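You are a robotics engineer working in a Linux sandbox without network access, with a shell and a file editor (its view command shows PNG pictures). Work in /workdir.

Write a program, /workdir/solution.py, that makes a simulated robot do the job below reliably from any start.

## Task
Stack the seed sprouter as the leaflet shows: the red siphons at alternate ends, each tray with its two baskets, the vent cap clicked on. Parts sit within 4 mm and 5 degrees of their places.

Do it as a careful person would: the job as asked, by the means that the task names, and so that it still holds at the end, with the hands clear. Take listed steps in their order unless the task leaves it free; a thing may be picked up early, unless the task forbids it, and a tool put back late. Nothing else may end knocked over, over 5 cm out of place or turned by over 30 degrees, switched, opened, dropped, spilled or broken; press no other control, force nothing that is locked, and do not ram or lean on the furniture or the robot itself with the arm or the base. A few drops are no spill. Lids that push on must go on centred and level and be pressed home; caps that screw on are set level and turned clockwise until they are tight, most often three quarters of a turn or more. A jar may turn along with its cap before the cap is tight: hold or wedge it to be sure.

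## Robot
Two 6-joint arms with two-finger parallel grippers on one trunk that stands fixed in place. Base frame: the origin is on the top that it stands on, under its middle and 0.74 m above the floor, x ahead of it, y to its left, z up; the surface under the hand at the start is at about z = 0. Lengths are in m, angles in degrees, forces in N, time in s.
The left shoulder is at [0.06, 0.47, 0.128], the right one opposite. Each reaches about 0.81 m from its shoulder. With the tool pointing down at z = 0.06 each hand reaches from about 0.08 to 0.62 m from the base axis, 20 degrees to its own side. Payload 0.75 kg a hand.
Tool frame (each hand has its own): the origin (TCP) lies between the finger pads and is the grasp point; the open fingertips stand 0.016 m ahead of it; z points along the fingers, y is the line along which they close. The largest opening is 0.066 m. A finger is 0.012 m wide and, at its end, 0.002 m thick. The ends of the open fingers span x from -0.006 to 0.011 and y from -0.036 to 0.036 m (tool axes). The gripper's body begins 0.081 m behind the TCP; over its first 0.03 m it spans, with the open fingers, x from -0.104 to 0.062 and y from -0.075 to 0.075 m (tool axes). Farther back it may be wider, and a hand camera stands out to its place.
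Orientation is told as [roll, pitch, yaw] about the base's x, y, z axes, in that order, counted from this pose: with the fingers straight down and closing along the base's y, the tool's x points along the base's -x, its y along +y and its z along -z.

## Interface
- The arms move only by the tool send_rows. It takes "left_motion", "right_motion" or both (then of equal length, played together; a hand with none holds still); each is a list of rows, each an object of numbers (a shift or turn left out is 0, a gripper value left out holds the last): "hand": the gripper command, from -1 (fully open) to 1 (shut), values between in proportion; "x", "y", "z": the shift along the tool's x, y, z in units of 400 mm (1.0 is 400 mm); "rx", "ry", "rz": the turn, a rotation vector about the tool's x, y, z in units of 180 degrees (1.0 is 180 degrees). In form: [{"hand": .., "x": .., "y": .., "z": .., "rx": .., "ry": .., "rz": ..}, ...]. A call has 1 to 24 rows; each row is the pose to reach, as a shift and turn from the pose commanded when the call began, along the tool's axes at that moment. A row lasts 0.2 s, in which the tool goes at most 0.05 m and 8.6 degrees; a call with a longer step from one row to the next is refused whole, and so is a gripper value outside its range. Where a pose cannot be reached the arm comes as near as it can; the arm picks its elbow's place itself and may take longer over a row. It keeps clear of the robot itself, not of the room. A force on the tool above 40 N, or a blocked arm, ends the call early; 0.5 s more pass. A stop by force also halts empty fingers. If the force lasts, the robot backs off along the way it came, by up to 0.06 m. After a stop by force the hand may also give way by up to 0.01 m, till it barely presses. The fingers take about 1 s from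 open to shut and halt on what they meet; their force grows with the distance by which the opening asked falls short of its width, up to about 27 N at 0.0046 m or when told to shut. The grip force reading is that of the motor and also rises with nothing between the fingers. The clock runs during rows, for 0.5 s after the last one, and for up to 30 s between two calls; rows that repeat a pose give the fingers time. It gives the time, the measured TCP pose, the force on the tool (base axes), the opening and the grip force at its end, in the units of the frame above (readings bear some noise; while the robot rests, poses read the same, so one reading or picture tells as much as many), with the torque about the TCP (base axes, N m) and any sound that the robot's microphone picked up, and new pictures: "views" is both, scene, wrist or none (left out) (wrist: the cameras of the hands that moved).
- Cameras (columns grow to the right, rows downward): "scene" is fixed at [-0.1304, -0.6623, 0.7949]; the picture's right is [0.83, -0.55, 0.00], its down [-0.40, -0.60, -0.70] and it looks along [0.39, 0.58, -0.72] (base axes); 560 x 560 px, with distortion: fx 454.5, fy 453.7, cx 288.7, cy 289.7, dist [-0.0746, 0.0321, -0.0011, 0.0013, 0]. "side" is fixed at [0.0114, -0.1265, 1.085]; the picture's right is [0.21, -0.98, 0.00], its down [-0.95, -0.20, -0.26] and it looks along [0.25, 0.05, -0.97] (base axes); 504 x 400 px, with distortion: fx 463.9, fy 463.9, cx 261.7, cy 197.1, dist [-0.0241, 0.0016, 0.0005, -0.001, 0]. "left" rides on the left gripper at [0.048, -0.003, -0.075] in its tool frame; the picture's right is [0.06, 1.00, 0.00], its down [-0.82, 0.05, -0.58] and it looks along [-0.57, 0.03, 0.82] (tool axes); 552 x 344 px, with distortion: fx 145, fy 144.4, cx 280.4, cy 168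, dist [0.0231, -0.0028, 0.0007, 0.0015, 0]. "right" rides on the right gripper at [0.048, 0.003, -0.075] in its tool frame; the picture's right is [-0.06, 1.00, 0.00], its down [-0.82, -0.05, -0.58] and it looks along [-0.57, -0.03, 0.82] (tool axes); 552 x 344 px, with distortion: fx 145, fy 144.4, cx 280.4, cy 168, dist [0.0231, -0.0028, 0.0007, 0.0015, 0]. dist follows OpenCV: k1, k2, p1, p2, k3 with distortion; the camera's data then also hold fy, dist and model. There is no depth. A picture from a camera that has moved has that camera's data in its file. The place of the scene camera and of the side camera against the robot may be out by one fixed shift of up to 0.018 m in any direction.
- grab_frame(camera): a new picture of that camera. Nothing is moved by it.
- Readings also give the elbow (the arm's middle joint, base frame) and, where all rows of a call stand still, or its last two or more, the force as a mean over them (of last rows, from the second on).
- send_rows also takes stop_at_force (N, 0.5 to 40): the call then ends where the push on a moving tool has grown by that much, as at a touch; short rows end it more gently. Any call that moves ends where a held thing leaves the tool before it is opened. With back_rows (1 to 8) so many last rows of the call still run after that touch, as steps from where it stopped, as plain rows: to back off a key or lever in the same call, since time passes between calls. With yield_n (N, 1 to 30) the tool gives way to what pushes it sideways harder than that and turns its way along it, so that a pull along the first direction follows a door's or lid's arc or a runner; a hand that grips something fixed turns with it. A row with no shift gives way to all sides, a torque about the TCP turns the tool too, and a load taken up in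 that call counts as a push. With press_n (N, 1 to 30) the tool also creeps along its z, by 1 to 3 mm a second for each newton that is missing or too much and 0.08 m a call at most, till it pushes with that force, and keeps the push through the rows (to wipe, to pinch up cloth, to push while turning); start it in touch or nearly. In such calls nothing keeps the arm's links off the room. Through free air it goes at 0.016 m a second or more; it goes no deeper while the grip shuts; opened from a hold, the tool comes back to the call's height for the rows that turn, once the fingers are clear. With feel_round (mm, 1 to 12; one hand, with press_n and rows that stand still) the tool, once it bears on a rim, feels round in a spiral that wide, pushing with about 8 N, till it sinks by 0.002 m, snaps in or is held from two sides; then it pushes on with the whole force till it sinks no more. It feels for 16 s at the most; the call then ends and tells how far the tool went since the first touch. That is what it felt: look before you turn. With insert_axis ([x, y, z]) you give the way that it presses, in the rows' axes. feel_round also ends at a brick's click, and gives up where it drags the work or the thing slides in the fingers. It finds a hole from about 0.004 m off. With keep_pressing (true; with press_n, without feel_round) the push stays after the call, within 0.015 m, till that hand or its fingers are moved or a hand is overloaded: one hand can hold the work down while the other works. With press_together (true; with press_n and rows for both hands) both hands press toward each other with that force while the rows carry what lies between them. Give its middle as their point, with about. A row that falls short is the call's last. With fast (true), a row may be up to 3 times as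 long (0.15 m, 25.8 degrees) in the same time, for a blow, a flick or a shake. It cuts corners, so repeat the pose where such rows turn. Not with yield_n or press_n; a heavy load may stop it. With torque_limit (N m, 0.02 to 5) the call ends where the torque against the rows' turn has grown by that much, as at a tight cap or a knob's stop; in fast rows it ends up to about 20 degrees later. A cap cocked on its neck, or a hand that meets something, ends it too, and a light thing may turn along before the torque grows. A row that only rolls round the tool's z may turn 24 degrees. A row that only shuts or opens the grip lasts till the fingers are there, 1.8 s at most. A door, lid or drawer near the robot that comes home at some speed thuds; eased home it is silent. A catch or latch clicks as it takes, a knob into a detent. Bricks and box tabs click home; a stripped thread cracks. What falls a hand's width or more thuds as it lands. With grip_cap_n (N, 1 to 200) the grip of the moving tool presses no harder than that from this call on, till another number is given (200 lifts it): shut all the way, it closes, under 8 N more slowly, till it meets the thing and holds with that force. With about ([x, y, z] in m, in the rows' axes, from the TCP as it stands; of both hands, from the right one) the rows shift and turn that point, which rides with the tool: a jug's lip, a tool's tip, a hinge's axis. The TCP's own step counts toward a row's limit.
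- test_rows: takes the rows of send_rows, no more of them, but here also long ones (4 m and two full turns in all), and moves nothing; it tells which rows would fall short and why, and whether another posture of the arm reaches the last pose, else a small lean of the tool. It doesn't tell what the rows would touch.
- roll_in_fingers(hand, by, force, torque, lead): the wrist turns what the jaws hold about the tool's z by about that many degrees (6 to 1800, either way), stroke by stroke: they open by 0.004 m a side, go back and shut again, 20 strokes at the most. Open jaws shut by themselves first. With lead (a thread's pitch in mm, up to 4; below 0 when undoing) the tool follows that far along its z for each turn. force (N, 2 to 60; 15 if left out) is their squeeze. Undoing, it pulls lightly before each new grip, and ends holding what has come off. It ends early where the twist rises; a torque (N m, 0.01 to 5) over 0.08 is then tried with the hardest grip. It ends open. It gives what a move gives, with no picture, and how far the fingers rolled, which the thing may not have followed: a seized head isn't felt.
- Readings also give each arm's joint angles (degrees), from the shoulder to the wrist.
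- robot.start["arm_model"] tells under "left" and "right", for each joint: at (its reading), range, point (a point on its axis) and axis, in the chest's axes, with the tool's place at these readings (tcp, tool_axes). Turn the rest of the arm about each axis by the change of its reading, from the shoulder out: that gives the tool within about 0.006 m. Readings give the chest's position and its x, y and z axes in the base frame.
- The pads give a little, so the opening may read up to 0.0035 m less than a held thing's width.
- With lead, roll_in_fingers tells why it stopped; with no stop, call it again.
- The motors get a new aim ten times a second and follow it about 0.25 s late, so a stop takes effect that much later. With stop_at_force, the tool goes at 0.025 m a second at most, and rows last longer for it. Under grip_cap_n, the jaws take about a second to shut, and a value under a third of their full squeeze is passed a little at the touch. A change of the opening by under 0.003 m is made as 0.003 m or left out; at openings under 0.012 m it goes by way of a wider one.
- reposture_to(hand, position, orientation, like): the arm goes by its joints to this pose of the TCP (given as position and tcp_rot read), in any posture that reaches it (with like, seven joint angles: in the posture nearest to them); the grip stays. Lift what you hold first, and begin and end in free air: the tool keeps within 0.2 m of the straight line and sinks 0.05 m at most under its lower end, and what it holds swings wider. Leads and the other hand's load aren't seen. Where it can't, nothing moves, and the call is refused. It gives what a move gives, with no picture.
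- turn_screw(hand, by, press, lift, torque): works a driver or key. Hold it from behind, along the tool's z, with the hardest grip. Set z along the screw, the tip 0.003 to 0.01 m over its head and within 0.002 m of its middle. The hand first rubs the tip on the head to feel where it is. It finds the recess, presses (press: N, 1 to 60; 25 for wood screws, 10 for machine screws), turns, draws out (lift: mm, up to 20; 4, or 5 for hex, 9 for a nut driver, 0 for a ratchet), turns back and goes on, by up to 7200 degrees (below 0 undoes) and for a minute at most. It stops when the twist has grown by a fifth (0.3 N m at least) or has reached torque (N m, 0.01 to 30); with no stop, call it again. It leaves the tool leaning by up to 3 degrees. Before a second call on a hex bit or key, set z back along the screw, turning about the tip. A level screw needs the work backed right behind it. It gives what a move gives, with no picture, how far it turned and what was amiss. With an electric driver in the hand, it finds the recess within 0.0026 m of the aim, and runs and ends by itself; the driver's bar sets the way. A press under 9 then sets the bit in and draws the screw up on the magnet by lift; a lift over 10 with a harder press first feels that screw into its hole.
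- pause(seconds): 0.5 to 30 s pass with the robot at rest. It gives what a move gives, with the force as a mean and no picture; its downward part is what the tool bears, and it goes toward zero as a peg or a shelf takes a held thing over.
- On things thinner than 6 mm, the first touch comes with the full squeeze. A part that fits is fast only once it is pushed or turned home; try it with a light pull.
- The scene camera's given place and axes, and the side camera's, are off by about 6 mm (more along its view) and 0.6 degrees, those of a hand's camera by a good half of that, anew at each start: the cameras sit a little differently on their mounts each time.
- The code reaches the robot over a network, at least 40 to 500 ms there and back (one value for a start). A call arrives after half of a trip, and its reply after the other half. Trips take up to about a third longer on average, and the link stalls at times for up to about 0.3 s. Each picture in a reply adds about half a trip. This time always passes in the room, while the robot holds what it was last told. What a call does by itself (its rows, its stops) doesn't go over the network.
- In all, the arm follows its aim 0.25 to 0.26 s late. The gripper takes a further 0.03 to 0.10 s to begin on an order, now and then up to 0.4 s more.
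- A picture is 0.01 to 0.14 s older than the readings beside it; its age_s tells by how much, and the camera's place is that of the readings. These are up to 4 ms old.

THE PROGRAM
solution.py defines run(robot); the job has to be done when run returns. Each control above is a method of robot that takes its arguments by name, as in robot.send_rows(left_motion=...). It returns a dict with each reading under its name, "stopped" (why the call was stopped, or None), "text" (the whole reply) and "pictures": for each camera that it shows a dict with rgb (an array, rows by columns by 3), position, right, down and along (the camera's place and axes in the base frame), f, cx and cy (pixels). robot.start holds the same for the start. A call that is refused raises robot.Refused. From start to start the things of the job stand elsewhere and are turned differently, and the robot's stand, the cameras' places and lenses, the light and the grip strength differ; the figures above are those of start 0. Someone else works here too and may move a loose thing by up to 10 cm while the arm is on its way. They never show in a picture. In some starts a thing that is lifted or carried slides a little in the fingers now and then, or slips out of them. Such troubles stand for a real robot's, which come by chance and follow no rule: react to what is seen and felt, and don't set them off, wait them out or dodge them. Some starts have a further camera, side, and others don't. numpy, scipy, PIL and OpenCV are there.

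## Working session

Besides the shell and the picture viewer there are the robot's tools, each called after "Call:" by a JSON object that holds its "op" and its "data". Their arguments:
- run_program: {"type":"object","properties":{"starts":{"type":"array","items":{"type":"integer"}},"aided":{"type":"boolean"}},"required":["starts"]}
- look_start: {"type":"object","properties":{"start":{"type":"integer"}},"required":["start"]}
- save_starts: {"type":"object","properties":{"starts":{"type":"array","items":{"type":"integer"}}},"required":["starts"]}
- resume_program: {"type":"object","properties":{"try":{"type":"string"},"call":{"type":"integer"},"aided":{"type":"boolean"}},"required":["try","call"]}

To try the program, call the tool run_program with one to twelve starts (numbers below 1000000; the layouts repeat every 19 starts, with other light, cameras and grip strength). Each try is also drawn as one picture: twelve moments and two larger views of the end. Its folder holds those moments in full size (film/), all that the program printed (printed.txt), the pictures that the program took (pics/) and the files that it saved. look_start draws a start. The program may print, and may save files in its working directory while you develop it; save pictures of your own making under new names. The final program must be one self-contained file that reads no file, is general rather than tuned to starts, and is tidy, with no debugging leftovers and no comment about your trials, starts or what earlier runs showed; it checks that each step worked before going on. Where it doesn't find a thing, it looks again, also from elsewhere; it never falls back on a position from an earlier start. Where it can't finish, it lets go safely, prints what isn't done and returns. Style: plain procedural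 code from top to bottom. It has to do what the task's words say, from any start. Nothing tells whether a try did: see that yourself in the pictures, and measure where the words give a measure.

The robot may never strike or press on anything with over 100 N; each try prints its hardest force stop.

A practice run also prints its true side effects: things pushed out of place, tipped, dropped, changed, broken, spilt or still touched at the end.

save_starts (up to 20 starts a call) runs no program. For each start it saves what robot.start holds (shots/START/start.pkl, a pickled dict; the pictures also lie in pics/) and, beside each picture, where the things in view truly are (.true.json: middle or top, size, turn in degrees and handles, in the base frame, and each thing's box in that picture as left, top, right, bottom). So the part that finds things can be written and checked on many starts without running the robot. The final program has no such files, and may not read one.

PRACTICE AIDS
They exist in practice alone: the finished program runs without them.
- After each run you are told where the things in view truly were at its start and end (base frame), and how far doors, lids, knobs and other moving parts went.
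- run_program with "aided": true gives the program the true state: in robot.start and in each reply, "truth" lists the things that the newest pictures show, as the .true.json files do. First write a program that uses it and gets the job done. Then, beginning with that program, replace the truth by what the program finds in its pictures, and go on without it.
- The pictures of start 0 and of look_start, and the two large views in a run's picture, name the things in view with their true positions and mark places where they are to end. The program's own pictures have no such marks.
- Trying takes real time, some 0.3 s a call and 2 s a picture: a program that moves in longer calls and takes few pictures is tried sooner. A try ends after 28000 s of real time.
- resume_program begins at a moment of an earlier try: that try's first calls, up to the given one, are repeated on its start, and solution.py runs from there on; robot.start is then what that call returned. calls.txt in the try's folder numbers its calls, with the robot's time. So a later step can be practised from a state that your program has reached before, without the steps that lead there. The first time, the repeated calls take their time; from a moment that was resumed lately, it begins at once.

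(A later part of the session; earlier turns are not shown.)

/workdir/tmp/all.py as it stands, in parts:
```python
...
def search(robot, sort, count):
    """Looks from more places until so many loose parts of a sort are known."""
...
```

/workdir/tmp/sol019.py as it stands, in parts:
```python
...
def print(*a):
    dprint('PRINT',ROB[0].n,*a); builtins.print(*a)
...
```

View /workdir/tmp/a.png

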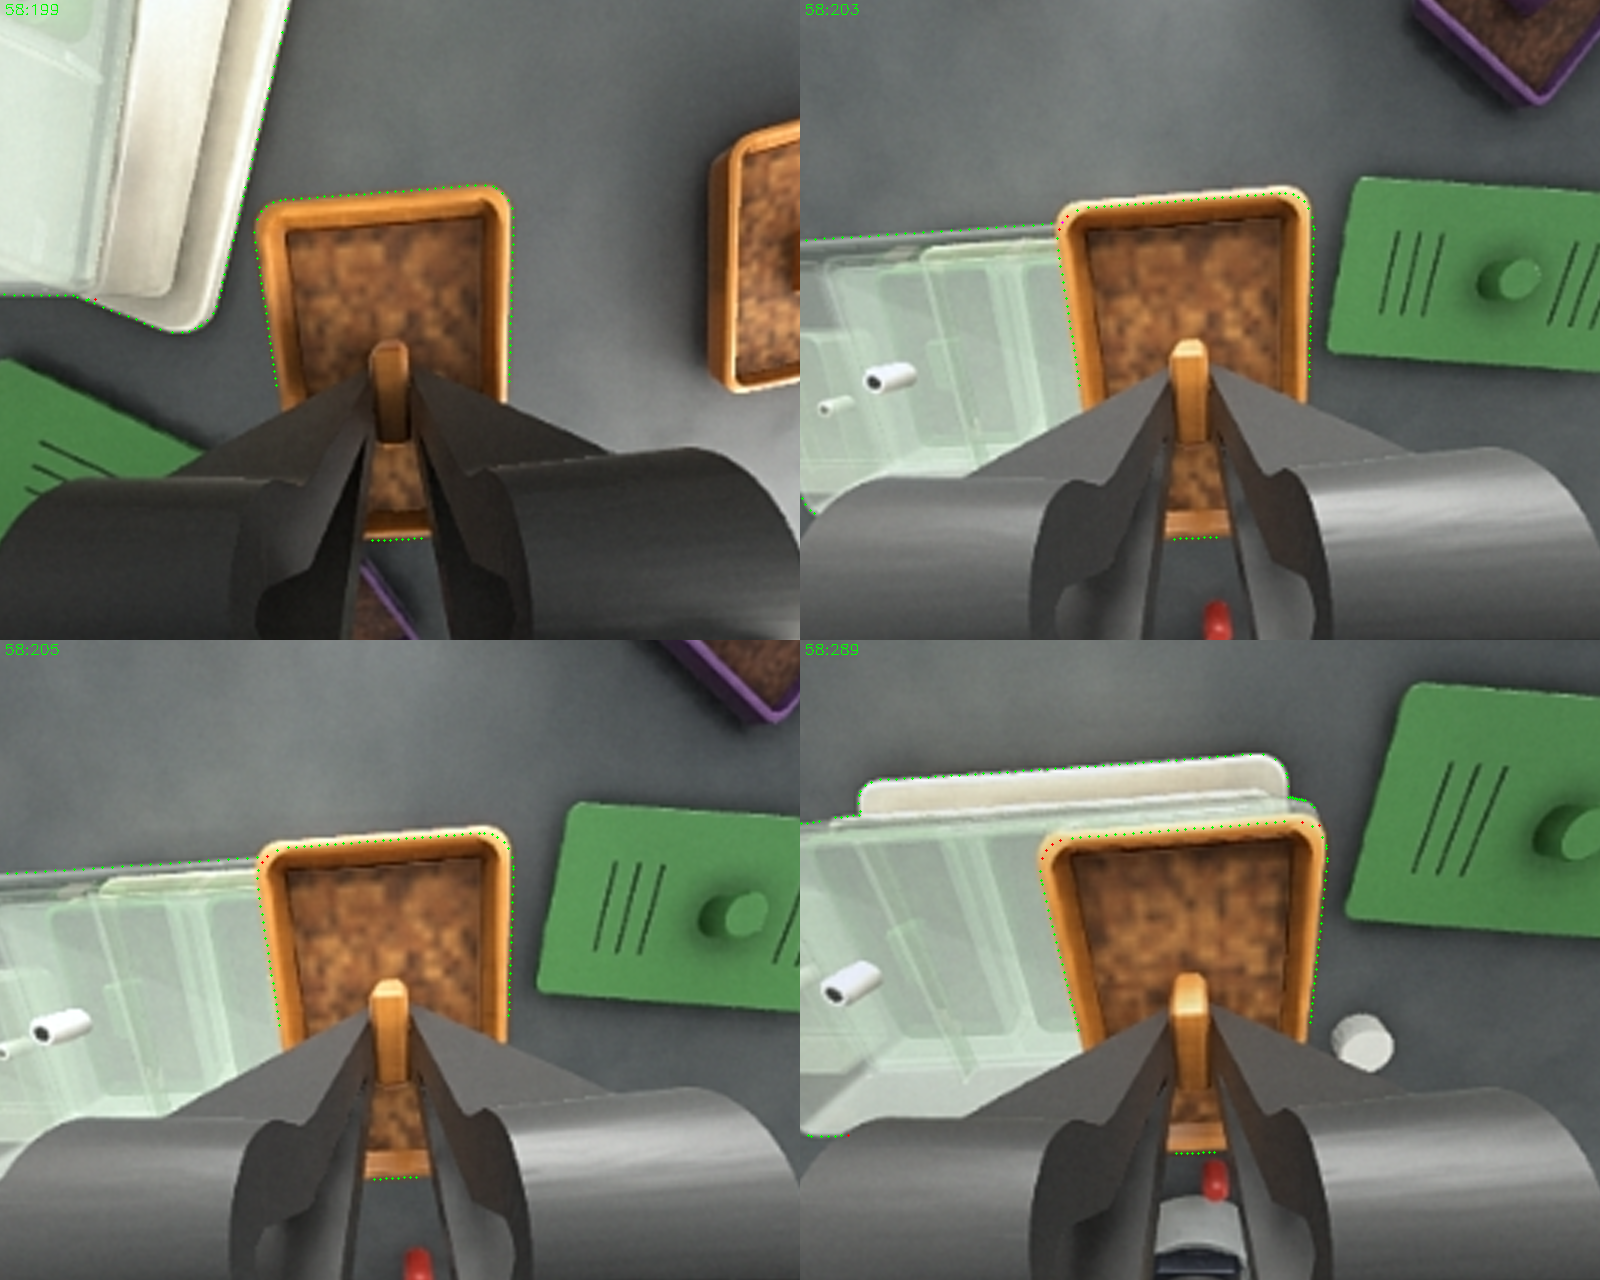

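```bash
cd /workdir; export OMP_NUM_THREADS=1; cat v7.py; cat > w5.py <<'EOF'
import re,glob,sys
for f in sorted(glob.glob('runs/01[6789]*/dbg.txt')):
    cur=''; prev=None; phase=''
    for l in open(f):
        if l.startswith('PICK'): cur=l.split('[')[0][5:]+' '.join(l.split(']')[1].split()[:3]); prev=None; phase='lift'
        if 'PLACE' in l: phase='hover'
        if 'LOWER' in l: phase='lower'
        if ' dip ' in l: phase='down'
        m=re.search(r'look (\d+) thing (\S+).*?(?:rel\[ *(\S+) +(\S+) +(\S+).*?)?(SLID| d)\[(.*?)\].*tilt (\S+) z \[(\S+),',l)
        if m and m[6]=='SLID': print(f[5:-8],m[1],cur,phase,m[2],m[7],'tilt',m[8])
EOF
python w5.py
```

```text
# steady against loose fits of held things
from devq import *
import glob,devq
g=load_src(); globals().update({k:g[k] for k in ('MM','DEG','inv','norm')})
def good(f): return f["clear"] & (abs(f["motion"] @ f["shift"] - f["goal"]) < 0.9)
for run in sys.argv[1:]:
  devq._L.clear(); REC={r['n']:r for r in pickle.load(open(f'runs/{run}/rec.pkl','rb'))}
  for f in sorted(glob.glob(f'tmp/snap/{run}/look_*.pkl')):
    n=int(f[-7:-4]); C=load_snap(g,run,'look_%03d'%n); v=view_of(g,run,n); th=v['arm']['held']
    if not th: continue
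    g['loosen_node'](th,g['spread'](.1,.1,.1,.1)); A=g['fit_outlines'](v,[th])[0]
    g['loosen_grip'](v['arm'],3,5); B=g['fit_outlines'](v,[th])[0]
    if not A or not B: print(run,n,th['sort'],'NOFIT'); continue
    A,B=A[0],B[0]; moved=(B["motion"][:, :6] @ B["shift"][:6])[B["clear"]]; rms=np.sqrt(np.mean(moved**2))
    if rms>1.3 or A['support']<0.6 or good(B).mean()-good(A).mean()>0.1:
        print(run[4:],n,'%-7s'%th['kind'],'n %3d'%len(B['goal']),'sup %.2f %.2f'%(A['support'],B['support']),'good %.2f %.2f'%(good(A).mean(),good(B).mean()),'rms %.1f'%rms,f6(A['shift']),f6(B['shift']),'tt',REC[n]['true'] and REC[n]['true']['tilt'],'z %.0f'%(REC[n]['rel'][2]*1e3) if REC[n]['rel'] is not None else '')
016_start10 197 tray right -90 8 down 0.91/0.22  -0.5  -0.2  -0.7 | -0.2   1.3  -0.1 tilt 2
016_start10 204 tray right -90 8 down 0.90/0.21   0.6   0.0   0.4 | -0.0  -0.4   0.0 tilt 0
016_start10 254 orange basket left 90 0 hover 0.82/0.38   0.4  -0.8   0.0 |  1.3  -0.2  -0.1 tilt 1
016_start10 264 orange basket left 90 0 down 0.87/0.42  -0.1   1.0  -0.6 |  1.2  -0.2   0.1 tilt 0
016_start10 281 siphon left 0 -8 hover 0.93/0.36  -0.8  -0.1   1.0 |  1.8  -1.1   0.1 tilt 1
016_start10 301 tray left -90 0 lift 0.81/0.46   0.1   0.1  -2.1 |  0.3  -1.0  -0.2 tilt 0
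016_start10 303 tray left -90 0 hover 0.97/0.24  -0.3  -0.2  -1.0 | -0.5   0.8   0.2 tilt 1
016_start10 332 purple basket right 0 -24 hover 0.73/0.59  -0.3   0.3  -6.0 |  0.5   2.8  -0.2 tilt 1
016_start10 366 purple basket left 90 0 hover 0.92/0.57   0.1   0.1  -4.4 |  0.4  -0.2  -0.4 tilt 1
016_start10 397 purple basket right 90 -16 hover 0.89/0.43   0.3   0.8  -0.8 | -1.0  -0.2  -0.1 tilt 0
016_start10 408 purple basket right 90 -16 down 0.70/0.43  -0.2  -1.3  -0.6 |  1.1   0.3  -0.2 tilt 1
016_start10 479 lid right 150 16 down 0.91/0.48  -0.3   0.3   0.0 |  0.9   1.6   0.5 tilt 2
016_start10 487 lid right 150 16 down 0.89/0.49  -0.4   0.3  -0.0 |  0.7   1.4   0.6 tilt 2
016_start10 494 lid right 150 16 down 0.93/0.49  -0.3   0.2  -0.1 |  0.8   1.3   0.4 tilt 2
016_start2 63 tray left 90 0 down 0.74/0.15   0.0   0.3   0.1 |  0.1  -0.1  -0.5 tilt 1
016_start2 124 green basket left 90 8 down 0.83/0.42   0.3  -0.1   0.7 |  1.6   0.1  -0.3 tilt 1
016_start2 175 tray right 90 0 lift 0.66/0.57   0.2   0.9  -0.5 |  0.2   0.4   0.5 tilt 0
016_start2 233 orange basket left 90 16 lift 0.93/0.62  -0.5   1.5  -2.8 |  1.9   0.3  -0.2 tilt 1
016_start3 113 green basket left 90 16 lift 0.82/0.64   2.2   0.5  -3.2 |  1.9  -1.1  -0.1 tilt 1
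016_start3 233 orange basket left 90 -16 hover 0.84/0.42  -0.2   1.9   2.1 | -4.3   0.2  -0.2 tilt 0
016_start3 246 orange basket left 90 -16 down 0.87/0.56   0.8  -1.2  -1.9 | -0.8  -0.6   0.3 tilt 0
016_start3 295 tray left 90 16 down 0.81/0.21   0.3   0.2   0.2 | -0.2  -0.6   0.2 tilt 1
016_start3 371 purple basket right 90 -8 down 0.95/0.39   0.0  -3.1  -0.1 | -8.2  -0.2   0.0 tilt 7
016_start4 61 tray left 90 0 down 0.98/0.38  -0.3   0.1  -0.4 |  0.2   0.5  -0.2 tilt 1
016_start4 80 green basket left 90 0 hover 0.86/0.56  -0.2  -1.2   0.5 | -0.8   0.1  -0.1 tilt 1
016_start4 110 green basket left 90 16 lift 0.88/0.62  -0.6   1.7  -2.6 |  3.8   1.1  -1.1 tilt 1
016_start4 184 tray right 90 0 down 0.93/0.31   1.0  -0.1   1.1 | -0.1  -1.9   0.0 tilt 2
016_start4 186 tray right 90 0 down 0.94/0.33  -0.4   0.1  -0.7 |  0.0   0.9   0.1 tilt 0
016_start4 214 orange basket left 0 16 hover 0.88/0.64   1.8  -0.3  -0.4 | -0.1  -2.8   0.4 tilt 1
016_start4 256 orange basket right 90 0 hover 0.81/0.38   0.7  -0.9  -0.0 |  1.8  -0.8   0.1 tilt 2
016_start4 417 purple basket right 90 0 hover 0.83/0.38   0.5   0.6  -0.2 | -0.6  -0.5  -0.0 tilt 0
016_start4 477 lid right 120 -8 lower 0.99/0.62   0.2  -0.9   0.2 |  0.3   0.3  -0.1 tilt 0
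016_start6 215 tray right 90 0 down 0.98/0.28  -0.3   0.1  -0.5 |  0.1   0.8   0.0 tilt 1
016_start6 243 orange basket right 90 0 hover 0.88/0.55   0.5  -1.6   0.6 | -1.1  -0.3   0.3 tilt 2
016_start6 311 orange basket left 90 40 hover 0.80/0.55   1.8  -0.5  -1.0 |  0.7  -2.0   1.3 tilt 1
016_start6 451 purple basket right 90 -8 hover 1.00/0.40   0.1  -0.1  -4.2 |  0.5   0.3  -0.1 tilt 1
016_start6 463 purple basket right 90 -8 down 1.00/0.55  -1.6   0.4  -1.5 |  2.7   1.9   0.2 tilt 1
016_start6 465 purple basket right 90 -8 down 0.84/0.42   1.3   0.8   1.3 | -1.0  -2.2  -0.9 tilt 0
016_start6 497 purple basket right 90 -8 down 0.87/0.54   0.0   1.1  -1.2 |  1.5  -0.2  -0.3 tilt 0
016_start6 550 lid right 90 -16 down 0.69/0.63   0.5  -0.4   0.2 |  0.2  -1.1   0.2 tilt 2
016_start7 62 tray left 90 8 lift 0.74/0.46  -1.2   0.4  -0.6 | -0.1   1.1   0.5 tilt 0
016_start7 124 green basket left 90 16 lift 0.95/0.61  -0.6   2.4  -2.0 |  1.3   1.0  -0.4 tilt 0
016_start7 150 green basket left 90 16 down 0.73/0.63  -0.3   0.2  -6.6 |  0.2   0.3   0.0 tilt 0
016_start7 195 tray right -90 0 lift 0.72/0.32   0.5  -5.4  -5.1 | -7.5  -0.2   0.1 tilt 0
016_start7 200 tray right -90 0 lower 0.98/0.43  -0.3   4.6   5.0 |  7.4   0.2   0.2 tilt 8
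016_start7 209 tray right -90 0 down 0.93/0.27  -0.0   0.1   0.3 | -0.0  -0.4   0.1 tilt 0
016_start7 225 tray right 90 0 lift 0.93/0.36  -0.2   0.4  -0.7 |  0.3   0.3  -0.0 tilt 1
016_start7 234 tray right 90 0 down 0.91/0.23   0.2  -0.1   0.3 | -0.2  -0.7   0.0 tilt 0
016_start7 257 orange basket right 90 -16 hover 0.84/0.55  -0.0  -0.9  -0.8 |  1.0  -0.1  -0.1 tilt 1
016_start7 444 purple basket right 90 -16 hover 0.75/0.42   0.2  -0.2  -5.1 | -0.3   0.0   0.3 tilt 0
016_start8 85 green basket left 90 0 hover 0.90/0.54   0.2   1.3  -0.2 |  0.2  -0.2  -0.2 tilt 0
016_start8 119 green basket left 90 -16 hover 0.80/0.41  -0.1  -1.0  -3.8 |  2.2   0.3   0.5 tilt 0
016_start8 142 green basket left 90 -16 down 0.85/0.55   1.0   0.7  -1.6 |  1.0  -0.9  -0.0 tilt 2
016_start8 213 tray right 90 0 hover 0.79/0.23   0.2  -0.0   0.4 | -0.2  -0.5  -0.1 tilt 0
016_start8 215 tray right 90 0 lower 0.82/0.30   0.1  -0.3  -0.7 | -0.2   0.9   0.0 tilt 1
016_start8 219 tray right 90 0 down 0.90/0.34   0.1   1.0   0.1 |  2.5   0.1  -0.1 tilt 3
016_start8 259 orange basket left 0 32 hover 0.94/0.63   1.1  -1.4   2.0 | -0.5  -0.3   1.0 tilt 0
016_start8 312 orange basket right 0 -8 lift 0.93/0.64  -0.2   0.0  -0.5 |  0.3   4.0  -0.2 tilt 0
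016_start8 317 orange basket right 0 -8 lower 0.88/0.52   1.4  -1.0  -1.4 | -1.1  -3.5   0.1 tilt 5
016_start8 375 tray left 90 8 hover 0.99/0.32  -0.6   0.6  -1.5 |  0.1   1.0  -0.2 tilt 1
016_start8 403 purple basket right 0 -16 lower 0.89/0.63   0.6  -0.6  -2.3 | -0.6  -1.3   0.2 tilt 2
016_start8 435 purple basket right 90 -8 hover 0.83/0.42   0.9   0.7  -2.1 | -2.2  -0.8   0.0 tilt 0
016_start9 265 orange basket left 90 -16 hover 0.83/0.45   0.6   0.1  -1.7 |  5.6  -1.3   0.7 tilt 2
016_start9 564 lid right 120 -16 down 0.95/0.62  -0.1   0.5  -0.0 |  1.5   0.5  -0.5 tilt 2
016_start9 573 lid right 120 -16 down 0.89/0.61  -0.3   0.0   0.1 |  0.1   0.8  -0.2 tilt 0
017_start11 52 tray left 90 0 hover 0.99/0.22  -0.1  -0.5  -6.6 | -1.5   0.5  -0.3 tilt 2
017_start11 109 green basket left 90 -8 down 0.84/0.40   0.6  -1.5   0.1 | -5.6  -0.6   0.1 tilt 4
017_start11 153 siphon right 0 0 down 0.82/0.41   1.4  -0.0  -0.7 |  0.1  -4.4   0.0 tilt 0
017_start11 209 orange basket right 0 8 hover 0.90/0.63  -1.4  -0.5  -5.0 | -0.3   2.1  -1.0 tilt 1
017_start11 244 orange basket left 90 -8 hover 0.87/0.40   0.2   1.7  -1.1 | -2.4  -0.3   0.1 tilt 1
017_start11 332 purple basket right 90 -8 hover 0.91/0.57   0.8   1.4  -4.9 |  0.7  -0.5   0.6 tilt 2
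017_start11 372 purple basket right 90 0 down 0.94/0.57   0.1   1.1  -2.0 | -2.0  -0.3  -0.0 tilt 0
017_start11 417 siphon right 0 0 down 0.89/0.40  -0.4   0.8  -0.5 |  2.9   1.8  -0.1 tilt 0
017_start12 199 orange basket right 90 0 hover 0.70/0.57   0.5  -0.1  -4.8 |  0.4  -0.4   0.1 tilt 1
017_start12 311 purple basket right 0 24 hover 0.94/0.73   0.0   0.2  -5.3 |  0.1   0.8  -0.5 tilt 0
017_start12 416 lid right 120 -16 hover 0.87/0.70   0.5  -0.5  -4.0 |  0.2   0.3  -2.8 tilt 0
017_start13 194 orange basket right 90 -8 lower 0.97/0.55  -0.2   0.2  -1.0 |  2.3   0.4   0.0 tilt 1
017_start13 241 orange basket left 90 -8 lift 0.94/0.56   0.7  -0.3  -0.8 | -3.6  -0.5  -0.2 tilt 0
017_start13 245 orange basket left 90 -8 hover 0.87/0.40  -0.0  -0.7   0.8 |  5.3   0.2   0.2 tilt 3
017_start14 188 tray right 90 0 hover 0.89/0.50  -0.5   0.2  -1.8 |  0.1   0.3   0.2 tilt 1
017_start14 246 orange basket right 90 0 hover 0.85/0.40   0.1  -2.2  -0.5 | -1.5  -0.3   0.0 tilt 1
017_start14 452 siphon right 0 -8 lower 1.00/0.36  -0.8  -0.3  -1.8 |  1.2   0.1  -0.0 tilt 1
017_start15 200 orange basket right 90 0 hover 0.97/0.56   0.5  -1.7   0.2 | -0.5  -0.5   0.0 tilt 1
017_start15 229 orange basket left 90 16 lift 0.92/0.61  -0.3  -0.5  -3.1 | -2.5   0.3   0.1 tilt 1
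017_start15 315 purple basket right 90 -24 hover 0.94/0.54  -0.2   0.7  -1.2 | -0.9   0.2  -0.1 tilt 0
017_start15 343 purple basket right 90 0 hover 0.81/0.38   0.5  -0.1  -5.6 | -2.5  -0.6   0.1 tilt 2
017_start15 390 siphon right 0 0 down 0.80/0.39  -2.0  -0.5   0.3 | -0.8   5.6  -0.0 tilt 0
017_start15 407 lid right 120 -8 hover 1.00/0.63   0.3  -0.7   0.2 |  0.1   0.1  -0.0 tilt 0
017_start16 55 orange basket right 90 -8 hover 0.98/0.57  -1.4   0.0   1.2 | -2.3   1.2   0.4 tilt 1
017_start16 102 green basket left 90 0 hover 0.96/0.54  -0.6   0.1  -1.9 | -2.6   0.4   0.3 tilt 1
017_start16 228 orange basket right 90 0 hover 0.94/0.56  -0.1   1.5  -0.2 | -0.2   0.2   0.0 tilt 0
017_start16 342 purple basket right 0 -24 hover 0.94/0.63  -0.1   1.0  -1.4 |  0.8   1.6   0.0 tilt 1
017_start16 375 purple basket right 90 -16 hover 0.90/0.40   0.6   0.9   0.0 | -3.4  -0.5   0.3 tilt 0
017_start18 83 green basket left 90 0 hover 0.91/0.54   0.6   1.4  -1.2 | -1.1  -0.4   0.1 tilt 1
017_start18 316 tray left -90 -8 down 0.98/0.60  -0.4   0.2  -0.7 |  0.3   1.2   0.3 tilt 2
017_start18 435 lid right 120 -16 hover 0.98/0.69   0.2  -0.8   0.1 |  0.3   0.2  -0.1 tilt 0
017_start19 215 orange basket left 90 0 hover 0.90/0.37   0.5  -1.9  -0.4 | -0.6  -0.7   0.0 tilt 1
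017_start19 405 lid right 120 -8 hover 1.00/0.63   0.2  -0.8   0.1 |  0.2   0.1  -0.0 tilt 0
017_start20 114 green basket left 90 0 hover 0.98/0.56  -0.2   0.0  -1.5 | -2.2   0.2   0.0 tilt 1
017_start20 150 green basket left 90 8 down 0.89/0.58   0.0  -1.1  -1.9 |  2.1  -0.3  -0.1 tilt 0
017_start20 229 orange basket right 90 -16 hover 0.90/0.51   1.3  -2.0  -0.5 |  2.7  -1.1   0.1 tilt 1
017_start20 270 orange basket left 90 16 hover 0.83/0.44   1.0  -4.3  -0.6 |  0.0  -0.9   0.3 tilt 0
017_start20 304 siphon left 0 24 lift 0.93/0.51   1.9   1.0   1.8 | -1.6  -0.7   0.1 tilt 0
017_start20 308 siphon left 0 24 hover 0.81/0.46  -3.4  -1.1  -0.4 | -4.7  12.4   0.6 tilt 2
017_start20 368 purple basket left 90 0 lower 1.00/0.57   0.2   0.2  -1.2 |  1.9  -0.2  -0.1 tilt 0
017_start20 431 siphon left 0 24 hover 1.00/0.49  -2.6  -0.6  -2.0 | -0.9   2.8  -0.2 tilt 1
018_start52 112 green basket left 90 32 hover 0.98/0.57   0.6   0.5  -6.2 |  1.1  -1.1  -0.5 tilt 1
018_start52 145 green basket right 90 0 hover 0.96/0.38  -0.3  -3.9  -2.3 |  4.3   0.7   0.3 tilt 5
018_start52 147 green basket right 90 0 lower 0.96/0.39   0.1   0.1   0.2 |  0.7   0.0  -0.6 tilt 1
018_start52 223 orange basket right 0 0 lift 0.90/0.66  -1.2  -0.3  -0.7 | -0.2   3.9  -0.4 tilt 0
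018_start52 266 orange basket right 90 8 down 0.87/0.52  -0.5  -1.6  -0.3 |  1.9   0.2  -0.6 tilt 1
018_start52 292 siphon left 0 0 down 1.00/0.37  -1.3  -1.0  -1.3 | -2.3   2.8   0.0 tilt 0
018_start52 394 purple basket right 90 0 down 0.83/0.57  -0.1   1.6  -3.5 | -1.2   0.3  -0.2 tilt 0
018_start52 471 lid right 120 0 hover 1.00/0.66   0.3  -0.9   0.0 |  0.0   0.0  -0.1 tilt 0
018_start53 130 green basket left 90 -8 down 0.82/0.43  -0.3   0.5  -4.1 |  1.3   0.3  -0.5 tilt 1
018_start53 243 orange basket right 90 0 hover 0.94/0.54   0.7  -1.6   0.4 | -1.2  -0.6   0.7 tilt 1
018_start53 308 orange basket left 90 16 hover 1.00/0.45   0.9  -0.0  -6.9 | -2.4   0.4   0.5 tilt 1
018_start53 319 orange basket left 90 16 down 0.91/0.46  -0.9   1.6  -1.1 |  2.6   0.3  -0.5 tilt 3
018_start54 195 orange basket right 0 0 hover 0.95/0.64   0.6   0.1  -6.5 |  0.0   1.3   0.1 tilt 1
018_start56 112 green basket left 90 16 hover 0.98/0.46  -1.3  -2.0  -4.8 | -1.8   0.9  -0.1 tilt 1
018_start56 224 orange basket left 90 24 hover 0.98/0.44  -0.8  -0.1   1.0 |  1.1  -0.2   0.3 tilt 1
018_start56 321 tray left -90 -16 down 0.91/0.59  -0.7   0.3  -0.7 |  0.4   1.4   0.3 tilt 2
019_start57 241 orange basket left 90 0 hover 0.91/0.37   0.2  -1.8  -0.3 | -1.3  -0.5   0.1 tilt 1
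019_start57 314 tray left -90 0 down 0.95/0.37   0.7   0.0   0.8 |  0.2  -1.6  -0.1 tilt 2
019_start57 460 lid right 120 -8 hover 0.99/0.66   0.4  -0.9  -0.1 |  0.4   0.3  -0.1 tilt 0
019_start58 203 orange basket right 90 -16 hover 0.92/0.54   0.3  -0.9  -1.3 |  1.9  -0.1   0.0 tilt 0
019_start58 287 orange basket right 90 0 hover 0.94/0.56  -0.7   1.5  -0.7 | -0.7   0.6   0.1 tilt 1
019_start59 452 lid right 120 -16 hover 0.79/0.69   0.4  -0.7  -0.2 |  0.3   0.4  -0.3 tilt 0
019_start60 53 tray left -90 0 lift 0.89/0.62  -0.2   0.1  -5.3 |  0.7   0.4  -0.3 tilt 1
019_start60 58 tray left -90 0 lower 0.73/0.27  -0.3   0.0  -6.2 |  1.1  -0.6  -0.5 tilt 1
019_start60 126 green basket left 90 -16 hover 0.81/0.42   0.1   1.0  -1.0 | -0.3  -0.2  -0.0 tilt 0
019_start60 184 tray right -90 0 hover 0.90/0.26   0.0   0.2  -6.9 | -0.4   0.2  -0.3 tilt 1
019_start60 208 orange basket right 90 0 hover 0.96/0.57  -0.1   1.3  -0.5 | -1.0  -0.0  -0.0 tilt 1
019_start60 243 orange basket left 90 -16 hover 0.79/0.43   1.2   1.7  -2.7 |  1.1  -1.4   0.5 tilt 1
019_start60 333 purple basket right 0 16 lower 0.90/0.68   0.8   0.1  -0.4 |  0.1  -1.9  -0.3 tilt 0
019_start61 103 green basket left 90 16 lift 0.84/0.59  -2.4   0.7  -2.0 |  3.3   1.7  -0.2 tilt 1
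019_start61 108 green basket left 90 16 lower 0.83/0.39   0.4   0.4   2.5 | -2.1   0.3  -0.1 tilt 4
019_start61 199 tray right 90 0 down 0.96/0.33   0.9  -0.2   1.3 | -0.3  -1.8  -0.1 tilt 2
019_start61 208 tray right 90 0 down 0.95/0.33   0.6  -0.2   0.9 | -0.5  -1.5   0.1 tilt 2
019_start61 244 orange basket right 90 0 hover 0.91/0.52   0.2  -2.1  -0.2 | -0.8  -0.2  -0.0 tilt 1
019_start61 275 orange basket left 0 -8 hover 0.72/0.61  -1.3  -0.8  -0.8 | -0.8   3.1  -0.2 tilt 3
019_start61 373 purple basket right 90 -24 hover 0.93/0.51  -0.4  -0.6  -0.9 |  1.3   0.2  -0.3 tilt 0
019_start62 183 tray right 90 0 lower 1.00/0.28  -0.2   0.2 -10.5 |  0.2  -0.1   0.3 tilt 1
019_start62 214 orange basket right 90 -8 hover 0.91/0.53   1.0  -1.3   0.4 |  2.6  -0.9   0.2 tilt 2
019_start62 221 orange basket right 90 -8 down 0.90/0.54  -0.0   1.7  -0.5 |  4.2   0.1  -0.0 tilt 4
019_start62 262 orange basket left 0 40 hover 0.81/0.75   0.5   0.1  -4.3 |  0.6   2.0  -1.4 tilt 1
019_start62 343 purple basket right 90 24 lift 0.99/0.60   0.1  -3.2  -1.0 | -0.3  -0.6   0.2 tilt 0
019_start62 346 purple basket right 90 24 hover 1.00/0.65  -0.4   0.6  -6.0 |  1.5   0.4   0.9 tilt 3
019_start62 380 purple basket right 90 -8 lower 0.92/0.40   0.3   0.7   0.3 | -1.5  -0.3   0.1 tilt 0
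019_start62 447 lid right 120 -8 hover 1.00/0.62   0.4  -0.9   0.1 |  0.1   0.2  -0.1 tilt 0
019_start63 304 orange basket right 90 0 lower 0.74/0.56   0.2  -0.8   1.1 | -1.4  -0.3  -0.4 tilt 1
019_start63 331 orange basket left 90 40 hover 0.91/0.59   1.6  -1.5  -4.0 | -0.1  -1.4   1.7 tilt 0
019_start63 353 orange basket left 90 40 down 0.80/0.53   0.0   1.9   0.9 |  1.2  -0.7   0.7 tilt 1
```

```bash
cd /workdir && ls && wc -l src/*.py && cat src/p1*.py src/p2*.py
```

```text
a5.py
ba.py
ba2.py
ba3.py
base0.py
build.sh
dev1.py
dev2.py
devlib.py
devq.py
dump.py
ed.py
ex1.py
ex2.py
ex3.py
ex4.py
ex5.py
ex6.py
ex7.py
ex8.py
g1.py
g2.py
g3.py
g4.py
g5.py
g6.py
k1.py
kin0.py
lib0.py
m1.py
m2.py
mont.py
pics
plot0.py
rp.py
runs
shots
solution.py
src
start0
t1.py
t10.py
t2.py
t3.py
t4.py
t5.py
t6.py
t7.py
t8.py
t9.py
t9b.py
tmp
u1.py
u2.py
u3.py
u4.py
u5.py
u6.py
u7.py
u8.py
v1.py
v2.py
v3.py
v4.py
v5.py
v6.py
v7.py
v8.py
v9.py
vis0.py
w1.py
w2.py
w3.py
w4.py
w5.py
z1.py
  263 src/p1_geometry.py
  163 src/p2_arm.py
  242 src/p3_vision.py
  214 src/p4_find.py
  232 src/p5_motion.py
  173 src/p6_plan.py
  123 src/p7_look.py
  346 src/p8_task.py
 1756 total
"""Stack the seed sprouter: three trays with baskets and siphons, the lid and the vent cap.

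The hand cameras find the parts by their outlines. One Kalman filter holds the
places of the parts and the errors of both arms, and every picture refines it.
Lengths are in metres and angles in radians; a pose is a 4 x 4 matrix.
"""
import cv2
import numpy as np
from numpy.linalg import inv, norm
from scipy.linalg import block_diag
from scipy.optimize import linear_sum_assignment
from scipy.spatial import ConvexHull
from scipy.spatial.transform import Rotation

MM = 1e-3
DEG = np.pi / 180
X, Y, Z = np.eye(3)


class Trouble(Exception):
    """A step did not work."""


# ---------------------------------------------------------------- poses and shapes

def pose(shift=(0, 0, 0), turn=(0, 0, 0)):
    T = np.eye(4)
    T[:3, :3] = cv2.Rodrigues(np.array(turn, float))[0]
    T[:3, 3] = shift
    return T


def upright(x, y, z=0.0, yaw=0.0):
    return pose((x, y, z), Z * yaw)


def raised(T, height):
    return pose(Z * height) @ T


def twist(T):
    """The shift and the rotation vector of a pose."""
    return np.r_[T[:3, 3], Rotation.from_matrix(T[:3, :3]).as_rotvec()]


def adjoint(T):
    """Carries a small twist from the frame T into the frame that T is given in."""
    R = T[:3, :3]
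    return np.block([[R, np.cross(T[:3, 3], R.T).T], [np.zeros((3, 3)), R]])


def apply(T, points):
    return points @ T[:3, :3].T + T[:3, 3]


def yaw_of(T):
    return np.arctan2(T[1, 0], T[0, 0])


def tilt_of(T):
    return np.arccos(min(T[2, 2], 1.0))


def wrap(angle):
    return (angle + np.pi) % (2 * np.pi) - np.pi


def spread(across, up, tilt, yaw):
    """The covariance of a pose, from deviations in mm and degrees."""
    return np.diag([across * MM, across * MM, up * MM, tilt * DEG, tilt * DEG, yaw * DEG]) ** 2


def ring(length, width, radius, z):
    """A level rectangle with round corners, from measures in mm."""
    points = []
    for k, (sx, sy) in enumerate(((1, 1), (-1, 1), (-1, -1), (1, -1))):
        for a in np.linspace(k, k + 1, 5) * np.pi / 2:
            points.append((sx * (length / 2 - radius) + radius * np.cos(a),
                           sy * (width / 2 - radius) + radius * np.sin(a), z))
    return np.array(points) * MM


def disc(diameter, z):
    a = np.arange(24) * np.pi / 12
    return np.c_[diameter / 2 * np.cos(a), diameter / 2 * np.sin(a), np.full(24, z)] * MM


def solid(*rings):
    """The convex hull of the rings: corners, face planes, and edges with their two faces."""
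    corners = np.vstack(rings)
    hull = ConvexHull(corners)
    planes = hull.equations
    edges = [(face[k - 2], face[k - 1], i, beside[k])
             for i, (face, beside) in enumerate(zip(hull.simplices, hull.neighbors))
             for k in range(3)
             if beside[k] > i and planes[i, :3] @ planes[beside[k], :3] < 1 - 1e-7]
    return dict(corners=corners, planes=planes, edges=np.array(edges),
                faces=np.unique(planes.round(6), axis=0), middle=corners.mean(0))


def outline(shape, eye, step):
    """Points along the outline of a solid seen from eye, with their tangents and normals."""
    front = shape["planes"][:, :3] @ eye + shape["planes"][:, 3] > 0
    edges = shape["edges"][front[shape["edges"][:, 2]] != front[shape["edges"][:, 3]]]
    first = shape["corners"][edges[:, 0]]
    along = shape["corners"][edges[:, 1]] - first
    length = norm(along, axis=1)
    end = np.cumsum(length)
    s = np.arange(step / 2, length.sum(), step)
    k = np.searchsorted(end, s)
    tangent = along[k] / length[k, None]
    points = first[k] + tangent * (length[k] - end[k] + s)[:, None]
    normal = np.cross(tangent, points - eye)
    normal *= np.sign(((points - shape["middle"]) * normal).sum(1))[:, None]
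    return points, tangent, normal / (norm(normal, axis=1)[:, None] + 1e-12)


def silhouette(pieces, eye, step):
    """The outline of a thing that is made of several solids."""
    parts = []
    for piece in pieces:
        points, tangent, normal = outline(piece, eye, step)
        clear = np.ones(len(points), bool)
        for other in pieces:
            if other is not piece:
                clear &= np.isinf(entry(other, eye, points + normal * step / 2))
        parts.append(np.c_[points, tangent, normal][clear])
    return np.hsplit(np.vstack(parts), 3)


def entry(shape, eye, points):
    """Where the rays from eye to the points enter a solid: 1 is at the point, inf is a miss."""
    faces = shape["faces"]
    slope = (points - eye) @ faces[:, :3].T
    t = -(faces[:, :3] @ eye + faces[:, 3]) / np.where(slope == 0, 1e-12, slope)
    enter = np.where(slope < 0, t, -np.inf).max(1)
    leave = np.where(slope >= 0, t, np.inf).min(1)
    return np.where((enter < leave) & (leave > 0), enter, np.inf)


def distance(shape, points):
    """How far points lie outside a solid, at the least."""
    return (points @ shape["faces"][:, :3].T + shape["faces"][:, 3]).max(-1)


# ---------------------------------------------------------------- the parts

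# A part's frame stands at the middle of its foot. A tray's stub is at its +x end.
SHAPES = {
    "dish": [solid(ring(175.8, 91.6, 5.7, 51.3), ring(175.8, 92, 5.7, 6)),
             solid(ring(199.5, 116, 14, 9.2), ring(197, 115.5, 14, 1.8))],
    "tray": [solid(ring(175.4, 91.6, 5.7, 45.5), ring(175.4, 91.6, 5.7, 6), ring(168, 84.5, 3, 0))],
    "lid": [solid(ring(178, 92.1, 6.7, 7), ring(178, 92.1, 6.7, 3.5), ring(168, 84, 3, 0))],
    "basket": [solid(ring(55.6, 83, 7, 14.5), ring(49.2, 76.2, 3.7, 0.5)),
               solid(ring(6.5, 21, 1, 2), ring(6.5, 21, 1, 30))],
    "siphon": [solid(disc(19, 0), disc(19, 24.5), disc(13.5, 29))],
    "cap": [solid(disc(32.2, 0), disc(31.1, 20))],
}
BODIES = {
    "dish": solid(ring(176, 92, 5.5, 52), ring(200, 116, 12, 9), ring(200, 116, 12, 0)),
    "tray": SHAPES["tray"][0],
    "lid": solid(ring(176, 92, 6.5, 7), ring(176, 92, 6.5, 0), disc(22, 27)),
    "basket": solid(ring(55, 83, 6, 14.5), ring(55, 83, 6, 0), ring(6, 25, 1, 30)),
    "siphon": SHAPES["siphon"][0],
    "cap": SHAPES["cap"][0],
    "leaflet": solid(ring(420, 193, 1, 0), ring(420, 4, 1, 265) + Y * 45 * MM),
    "foot": solid(disc(115, 0), disc(110, 110)),
    "pole": solid(disc(50, 100), disc(50, 700) - X * 0.2),
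    "turret": solid(disc(200, 0), disc(200, 25), disc(130, 170)),
}
# For the search: length, width and height of a part's upper and lower edge, in mm.
OUTLINES = {
    "dish": ((175.5, 91.5, 51.5), (199, 116, 5)),
    "tray": ((175.5, 91.5, 45.5), (175.5, 91.5, 4)),
    "lid": ((176, 92, 7), (176, 92, 5)),
    "basket": ((55, 83, 14.5), (55, 83, 5)),
    "siphon": ((19, 19, 25), (19, 19, 0)),
    "cap": ((32, 32, 20.5), (32, 32, 0)),
}
ROUND = ("siphon", "cap")
# Each sort of part: its kind, how many there are, the channel in which it stands out
# from the mat, and its tint (red against green, yellow against blue).
SORTS = {
    "lid": ("lid", 1, "green", (-0.41, 0.26)),
    "orange basket": ("basket", 2, "orange", (0.53, 0.6)),
    "green basket": ("basket", 2, "green", (-0.31, 0.23)),
    "purple basket": ("basket", 2, "purple", (0.33, -0.25)),
    "siphon": ("siphon", 3, "red", (1.2, 0.68)),
    "dish": ("dish", 1, "pale", (0.1, 0.13)),
    "tray": ("tray", 3, "pale", (0.0, 0.03)),
    "vent cap": ("cap", 1, "white", (0.05, 0.02)),
}
CHANNELS = {
    "pale": (1 / 3, 1 / 3, 1 / 3),
    "white": (0.5, -0.5, 1),
    "green": (-0.5, 1, -0.5),
    "orange": (1, 0, -1),
    "purple": (0.5, -1, 0.5),
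    "red": (1, -1, 0),
}
COLOURLESS = ("pale", "white")

STUB = np.array([63.5, 0, 27]) * MM

# One finger as convex pieces, in mm: tool x, distance outward from the pad, tool z.
FINGER = [
    [(x, t, z) for xs, ts, z in (((-1.5, 8), (0, 2), 16), ((-16, 18), (6, 25), -36),
                                 ((-20, 18), (7, 25), -59)) for x in xs for t in ts],
    [(x, t, z) for x, z in ((18, -38), (21.5, -43), (24, -49), (23.5, -55), (18, -60))
     for t in (6, 26)],
    [(x, t, z) for x in (-20, 18) for t, z in ((7, -59), (26, -59), (7, -81), (42, -81))],
]


def finger_pieces(width):
    return [(np.array(piece) * MM + Y * width / 2) * (1, side, 1)
            for side in (-1, 1) for piece in FINGER]


# ---------------------------------------------------------------- the filter

# A node is a dict whose pose "T" is estimated; "at" gives its rows in the covariance.
FILTER = dict(nodes=[], cov=np.zeros((0, 0)))
THINGS = []


def add_node(node, T, cov):
    n = len(FILTER["cov"])
    FILTER["cov"] = np.pad(FILTER["cov"], (0, 6))
    FILTER["nodes"].append(node)
    node["at"] = slice(n, n + 6)
    reset_node(node, T, cov)
    return node


def reset_node(node, T, cov):
    node["T"] = T
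    FILTER["cov"][node["at"]] = 0
    FILTER["cov"][:, node["at"]] = 0
    loosen_node(node, cov)


def loosen_node(node, cov):
    FILTER["cov"][node["at"], node["at"]] += cov


def update_filter(jacobian, prior, shift, posterior):
    """Takes in that the twist jacobian @ state, of covariance prior, was found to be shift."""
    gain = np.linalg.solve(prior, jacobian @ FILTER["cov"]).T
    change = gain @ shift
    cov = FILTER["cov"] - gain @ (prior - posterior) @ gain.T
    FILTER["cov"] = (cov + cov.T) / 2
    for node in FILTER["nodes"]:
        node["T"] = node["T"] @ pose(*change[node["at"]].reshape(2, 3))


def narrow_filter(jacobian, cov, shift=0.0):
    """Takes in that the twist jacobian @ state is shift, to within cov."""
    prior = jacobian @ FILTER["cov"] @ jacobian.T
    posterior = inv(inv(prior) + inv(cov))
    update_filter(jacobian, prior, (posterior @ inv(cov) * shift).sum(1), posterior)


# ---------------------------------------------------------------- the arms

# Joints: waist, shoulder, elbow, forearm roll, wrist pitch, wrist roll; all 0 points straight up.
AXES = (Z, Y, Y, Z, Y, Z)
DOWN = np.diag([-1.0, 1.0, -1.0])
OPEN = 0.066
ARMS = {}


def make_arm(start, name):
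    model = start["arm_model"][name]
    points = np.array(model["point"] + [model["tcp"]]) + start["chest position"]
    upper, fore, hand = (norm(points[b] - points[a]) for a, b in ((1, 3), (3, 5), (5, 7)))
    arm = dict(name=name, side=np.sign(points[1, 1]), shoulder=points[1], held=None,
               offsets=(0, 0, upper, fore, 0, 0), lengths=(upper, fore, hand),
               trim=np.zeros((2, 6)), synced=False, resting=False, snapped=False, plan=None)
    take_readings(arm, start)
    arm["mount"] = inv(arm["read"]) @ camera_pose(start["pictures"][name])
    errors = [spread(4, 4, 1.0, 0.1)]
    for axis, offset in zip(AXES, (1.5, 2, 2, 2.5, 2.5, 3)):
        errors.append(np.diag(np.r_[np.full(3, 0.6 * MM), (0.2 + axis * offset) * DEG]) ** 2)
    errors += [spread(3, 3, 0.4, 0.4), spread(0, 0, 0, 0)]
    arm["errors"] = [add_node({}, np.eye(4), cov) for cov in errors]
    # The joints' errors largely cancel at the fingertips.
    frames = chain(arm, arm["q"])
    jacobian = np.zeros((3, len(FILTER["cov"])))
    for node, frame in zip(arm["errors"], frames[:7]):
        jacobian[:, node["at"]] = adjoint(inv(frames[7]) @ frame)[:3]
    narrow_filter(jacobian, np.eye(3) * (5 * MM) ** 2)
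    return arm


def chain(arm, q, true=True):
    """The frames of the base, the six links and the tool: as they truly lie, or as read."""
    errors = [node["T"] for node in arm["errors"]] if true else [np.eye(4)] * 7
    frames = [pose(arm["shoulder"]) @ errors[0]]
    for axis, offset, angle, error in zip(AXES, arm["offsets"], q, errors[1:]):
        frames.append(frames[-1] @ pose(Z * offset, axis * angle) @ error)
    return frames + [frames[-1] @ pose(Z * arm["lengths"][2])]


def tool_pose(arm):
    return chain(arm, arm["q"])[-1]


def model_joints(arm, T):
    """The joints of the error-free arm for a tool pose; stretched if it is out of reach."""
    upper, fore, hand = arm["lengths"]
    wrist = T[:3, 3] - hand * T[:3, 2] - arm["shoulder"]
    bend = np.arccos(np.clip((wrist @ wrist - upper ** 2 - fore ** 2) / (2 * upper * fore), -1, 1))
    waist = np.arctan2(wrist[1], wrist[0])
    lean = np.arctan2(norm(wrist[:2]), wrist[2])
    lean -= np.arctan2(fore * np.sin(bend), upper + fore * np.cos(bend))
    R = (pose(turn=Z * waist) @ pose(turn=Y * (lean + bend)))[:3, :3].T @ T[:3, :3]
    return np.array([waist, lean, bend, np.arctan2(R[1, 2], R[0, 2]),
                     np.arccos(np.clip(R[2, 2], -1, 1)), np.arctan2(R[2, 1], -R[2, 0])])


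def true_joints(arm, T, rounds):
    """The readings at which the tool truly stands at T."""
    aim = T
    q = model_joints(arm, aim)
    for _ in range(rounds):
        aim = chain(arm, q, true=False)[-1] @ inv(chain(arm, q)[-1]) @ T
        q = model_joints(arm, aim)
    return q


def joints_for(arm, T, rounds=3):
    q = true_joints(arm, T, rounds)
    return q if room_in_joints(q) > 0 else None


def reach(arm, T):
    q = joints_for(arm, T)
    if q is None:
        raise Trouble(f"the {arm['name']} arm does not reach")
    return q


def room_in_joints(q):
    low = np.array([-140, -50, 14, -120, 15, -171]) * DEG
    high = np.array([140, 78, 155, 120, 122, 171]) * DEG
    return min((q - low).min(), (high - q).min())


def take_readings(arm, reply):
    name = arm["name"]
    arm["read"] = pose(reply[name + "_position"])
    turn = Rotation.from_euler("xyz", reply[name + "_tcp_rot"], degrees=True)
    arm["read"][:3, :3] = turn.as_matrix() @ DOWN
    arm["q"] = model_joints(arm, arm["read"])
    arm["width"], arm["push"] = reply[name + "_width"], reply[name + "_force"][2]
    arm["snapped"] |= "snap" in str(reply.get("heard"))


def lead(arm, q, way):
    """How far each joint's command has to lie from it to move it up (way 1), down (-1) or not (0)."""
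    out = arm["lengths"][0] * np.sin(q[1]) + arm["lengths"][1] * np.sin(q[1] + q[2])
    up = np.array([0.1, 0.3 - 1.2 * out, 0, 0.15, 0.15, 0.12]) * DEG + arm["trim"][0]
    down = np.array([-0.1, -0.15 - 5 * out, -0.8, -0.15, -0.3, -0.2]) * DEG + arm["trim"][1]
    return (up + down) / 2 + way * (up - down) / 2


def reposture(robot, arm, q):
    """Goes to the joints q by a command that does not depend on the one before."""
    order = q + lead(arm, q, np.sign(q - arm["q"]))
    T = chain(arm, order, true=False)[-1]
    angles = Rotation.from_matrix(T[:3, :3] @ DOWN).as_euler("xyz", degrees=True)
    reply = robot.reposture_to(hand=arm["name"], position=T[:3, 3].tolist(),
                               orientation=angles.tolist())
    take_readings(arm, reply)
    arm.update(order=order, synced=not reply["stopped"])


def send(robot, arm, orders):
    """Commands the joints orders, one a row."""
    for first in range(0, len(orders), 24):
        part = orders[first:first + 24]
        base = inv(chain(arm, arm["order"], true=False)[-1])
        steps = [twist(base @ chain(arm, q, true=False)[-1]) / np.repeat([0.4, np.pi], 3)
                 for q in part]
        rows = [dict(zip(("x", "y", "z", "rx", "ry", "rz"), step.tolist())) for step in steps]
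        reply = robot.send_rows(**{arm["name"] + "_motion": rows})
        take_readings(arm, reply)
        arm["order"] = part[-1]
        if reply["stopped"] or "out of reach" in reply["text"]:
            arm.update(order=arm["q"], synced=False)
            raise Trouble(f"the {arm['name']} arm was stopped on its way")


def follow(robot, arm, path, step=40 * MM, learn=True):
    """Moves through the joint readings in path, at most step a row.

    A joint that is to stand still is commanded to the middle of its friction, where it sticks best.
    """
    orders, before = [arm["order"]], arm["q"]
    for q in path:
        way = np.sign(q - before) * (abs(q - before) > 1e-5)
        begin, end = before + lead(arm, before, way), q + lead(arm, q, way)
        count = rows_needed(arm, before, q, step)
        for order in np.linspace(begin, end, count + 1)[1:]:
            parts = rows_needed(arm, orders[-1], order, 48 * MM, 8.4 * DEG)
            orders += list(np.linspace(orders[-1], order, parts + 1)[1:])
        before = q
    send(robot, arm, orders[1:] + orders[-1:])
    if learn:
        missing = np.clip(path[-1] - arm["q"], -0.6 * DEG, 0.6 * DEG)
        arm["trim"] += 0.3 * missing * [way > 0, way < 0]


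def rows_needed(arm, a, b, step, turn=7 * DEG):
    tools = [chain(arm, a + (b - a) * s, true=False)[-1] for s in np.linspace(0, 1, 5)]
    moves = [twist(inv(p) @ q) for p, q in zip(tools, tools[1:])]
    return 1 + int(4 * max(max(norm(m[:3]) / step, norm(m[3:]) / turn) for m in moves))


def set_grip(robot, arm, width):
    """Opens the fingers to width; 0 shuts them on what lies between."""
    row = dict(hand=float(np.clip(1 - 2 * width / OPEN, -1, 1)))
    take_readings(arm, robot.send_rows(**{arm["name"] + "_motion": [row]}))
```

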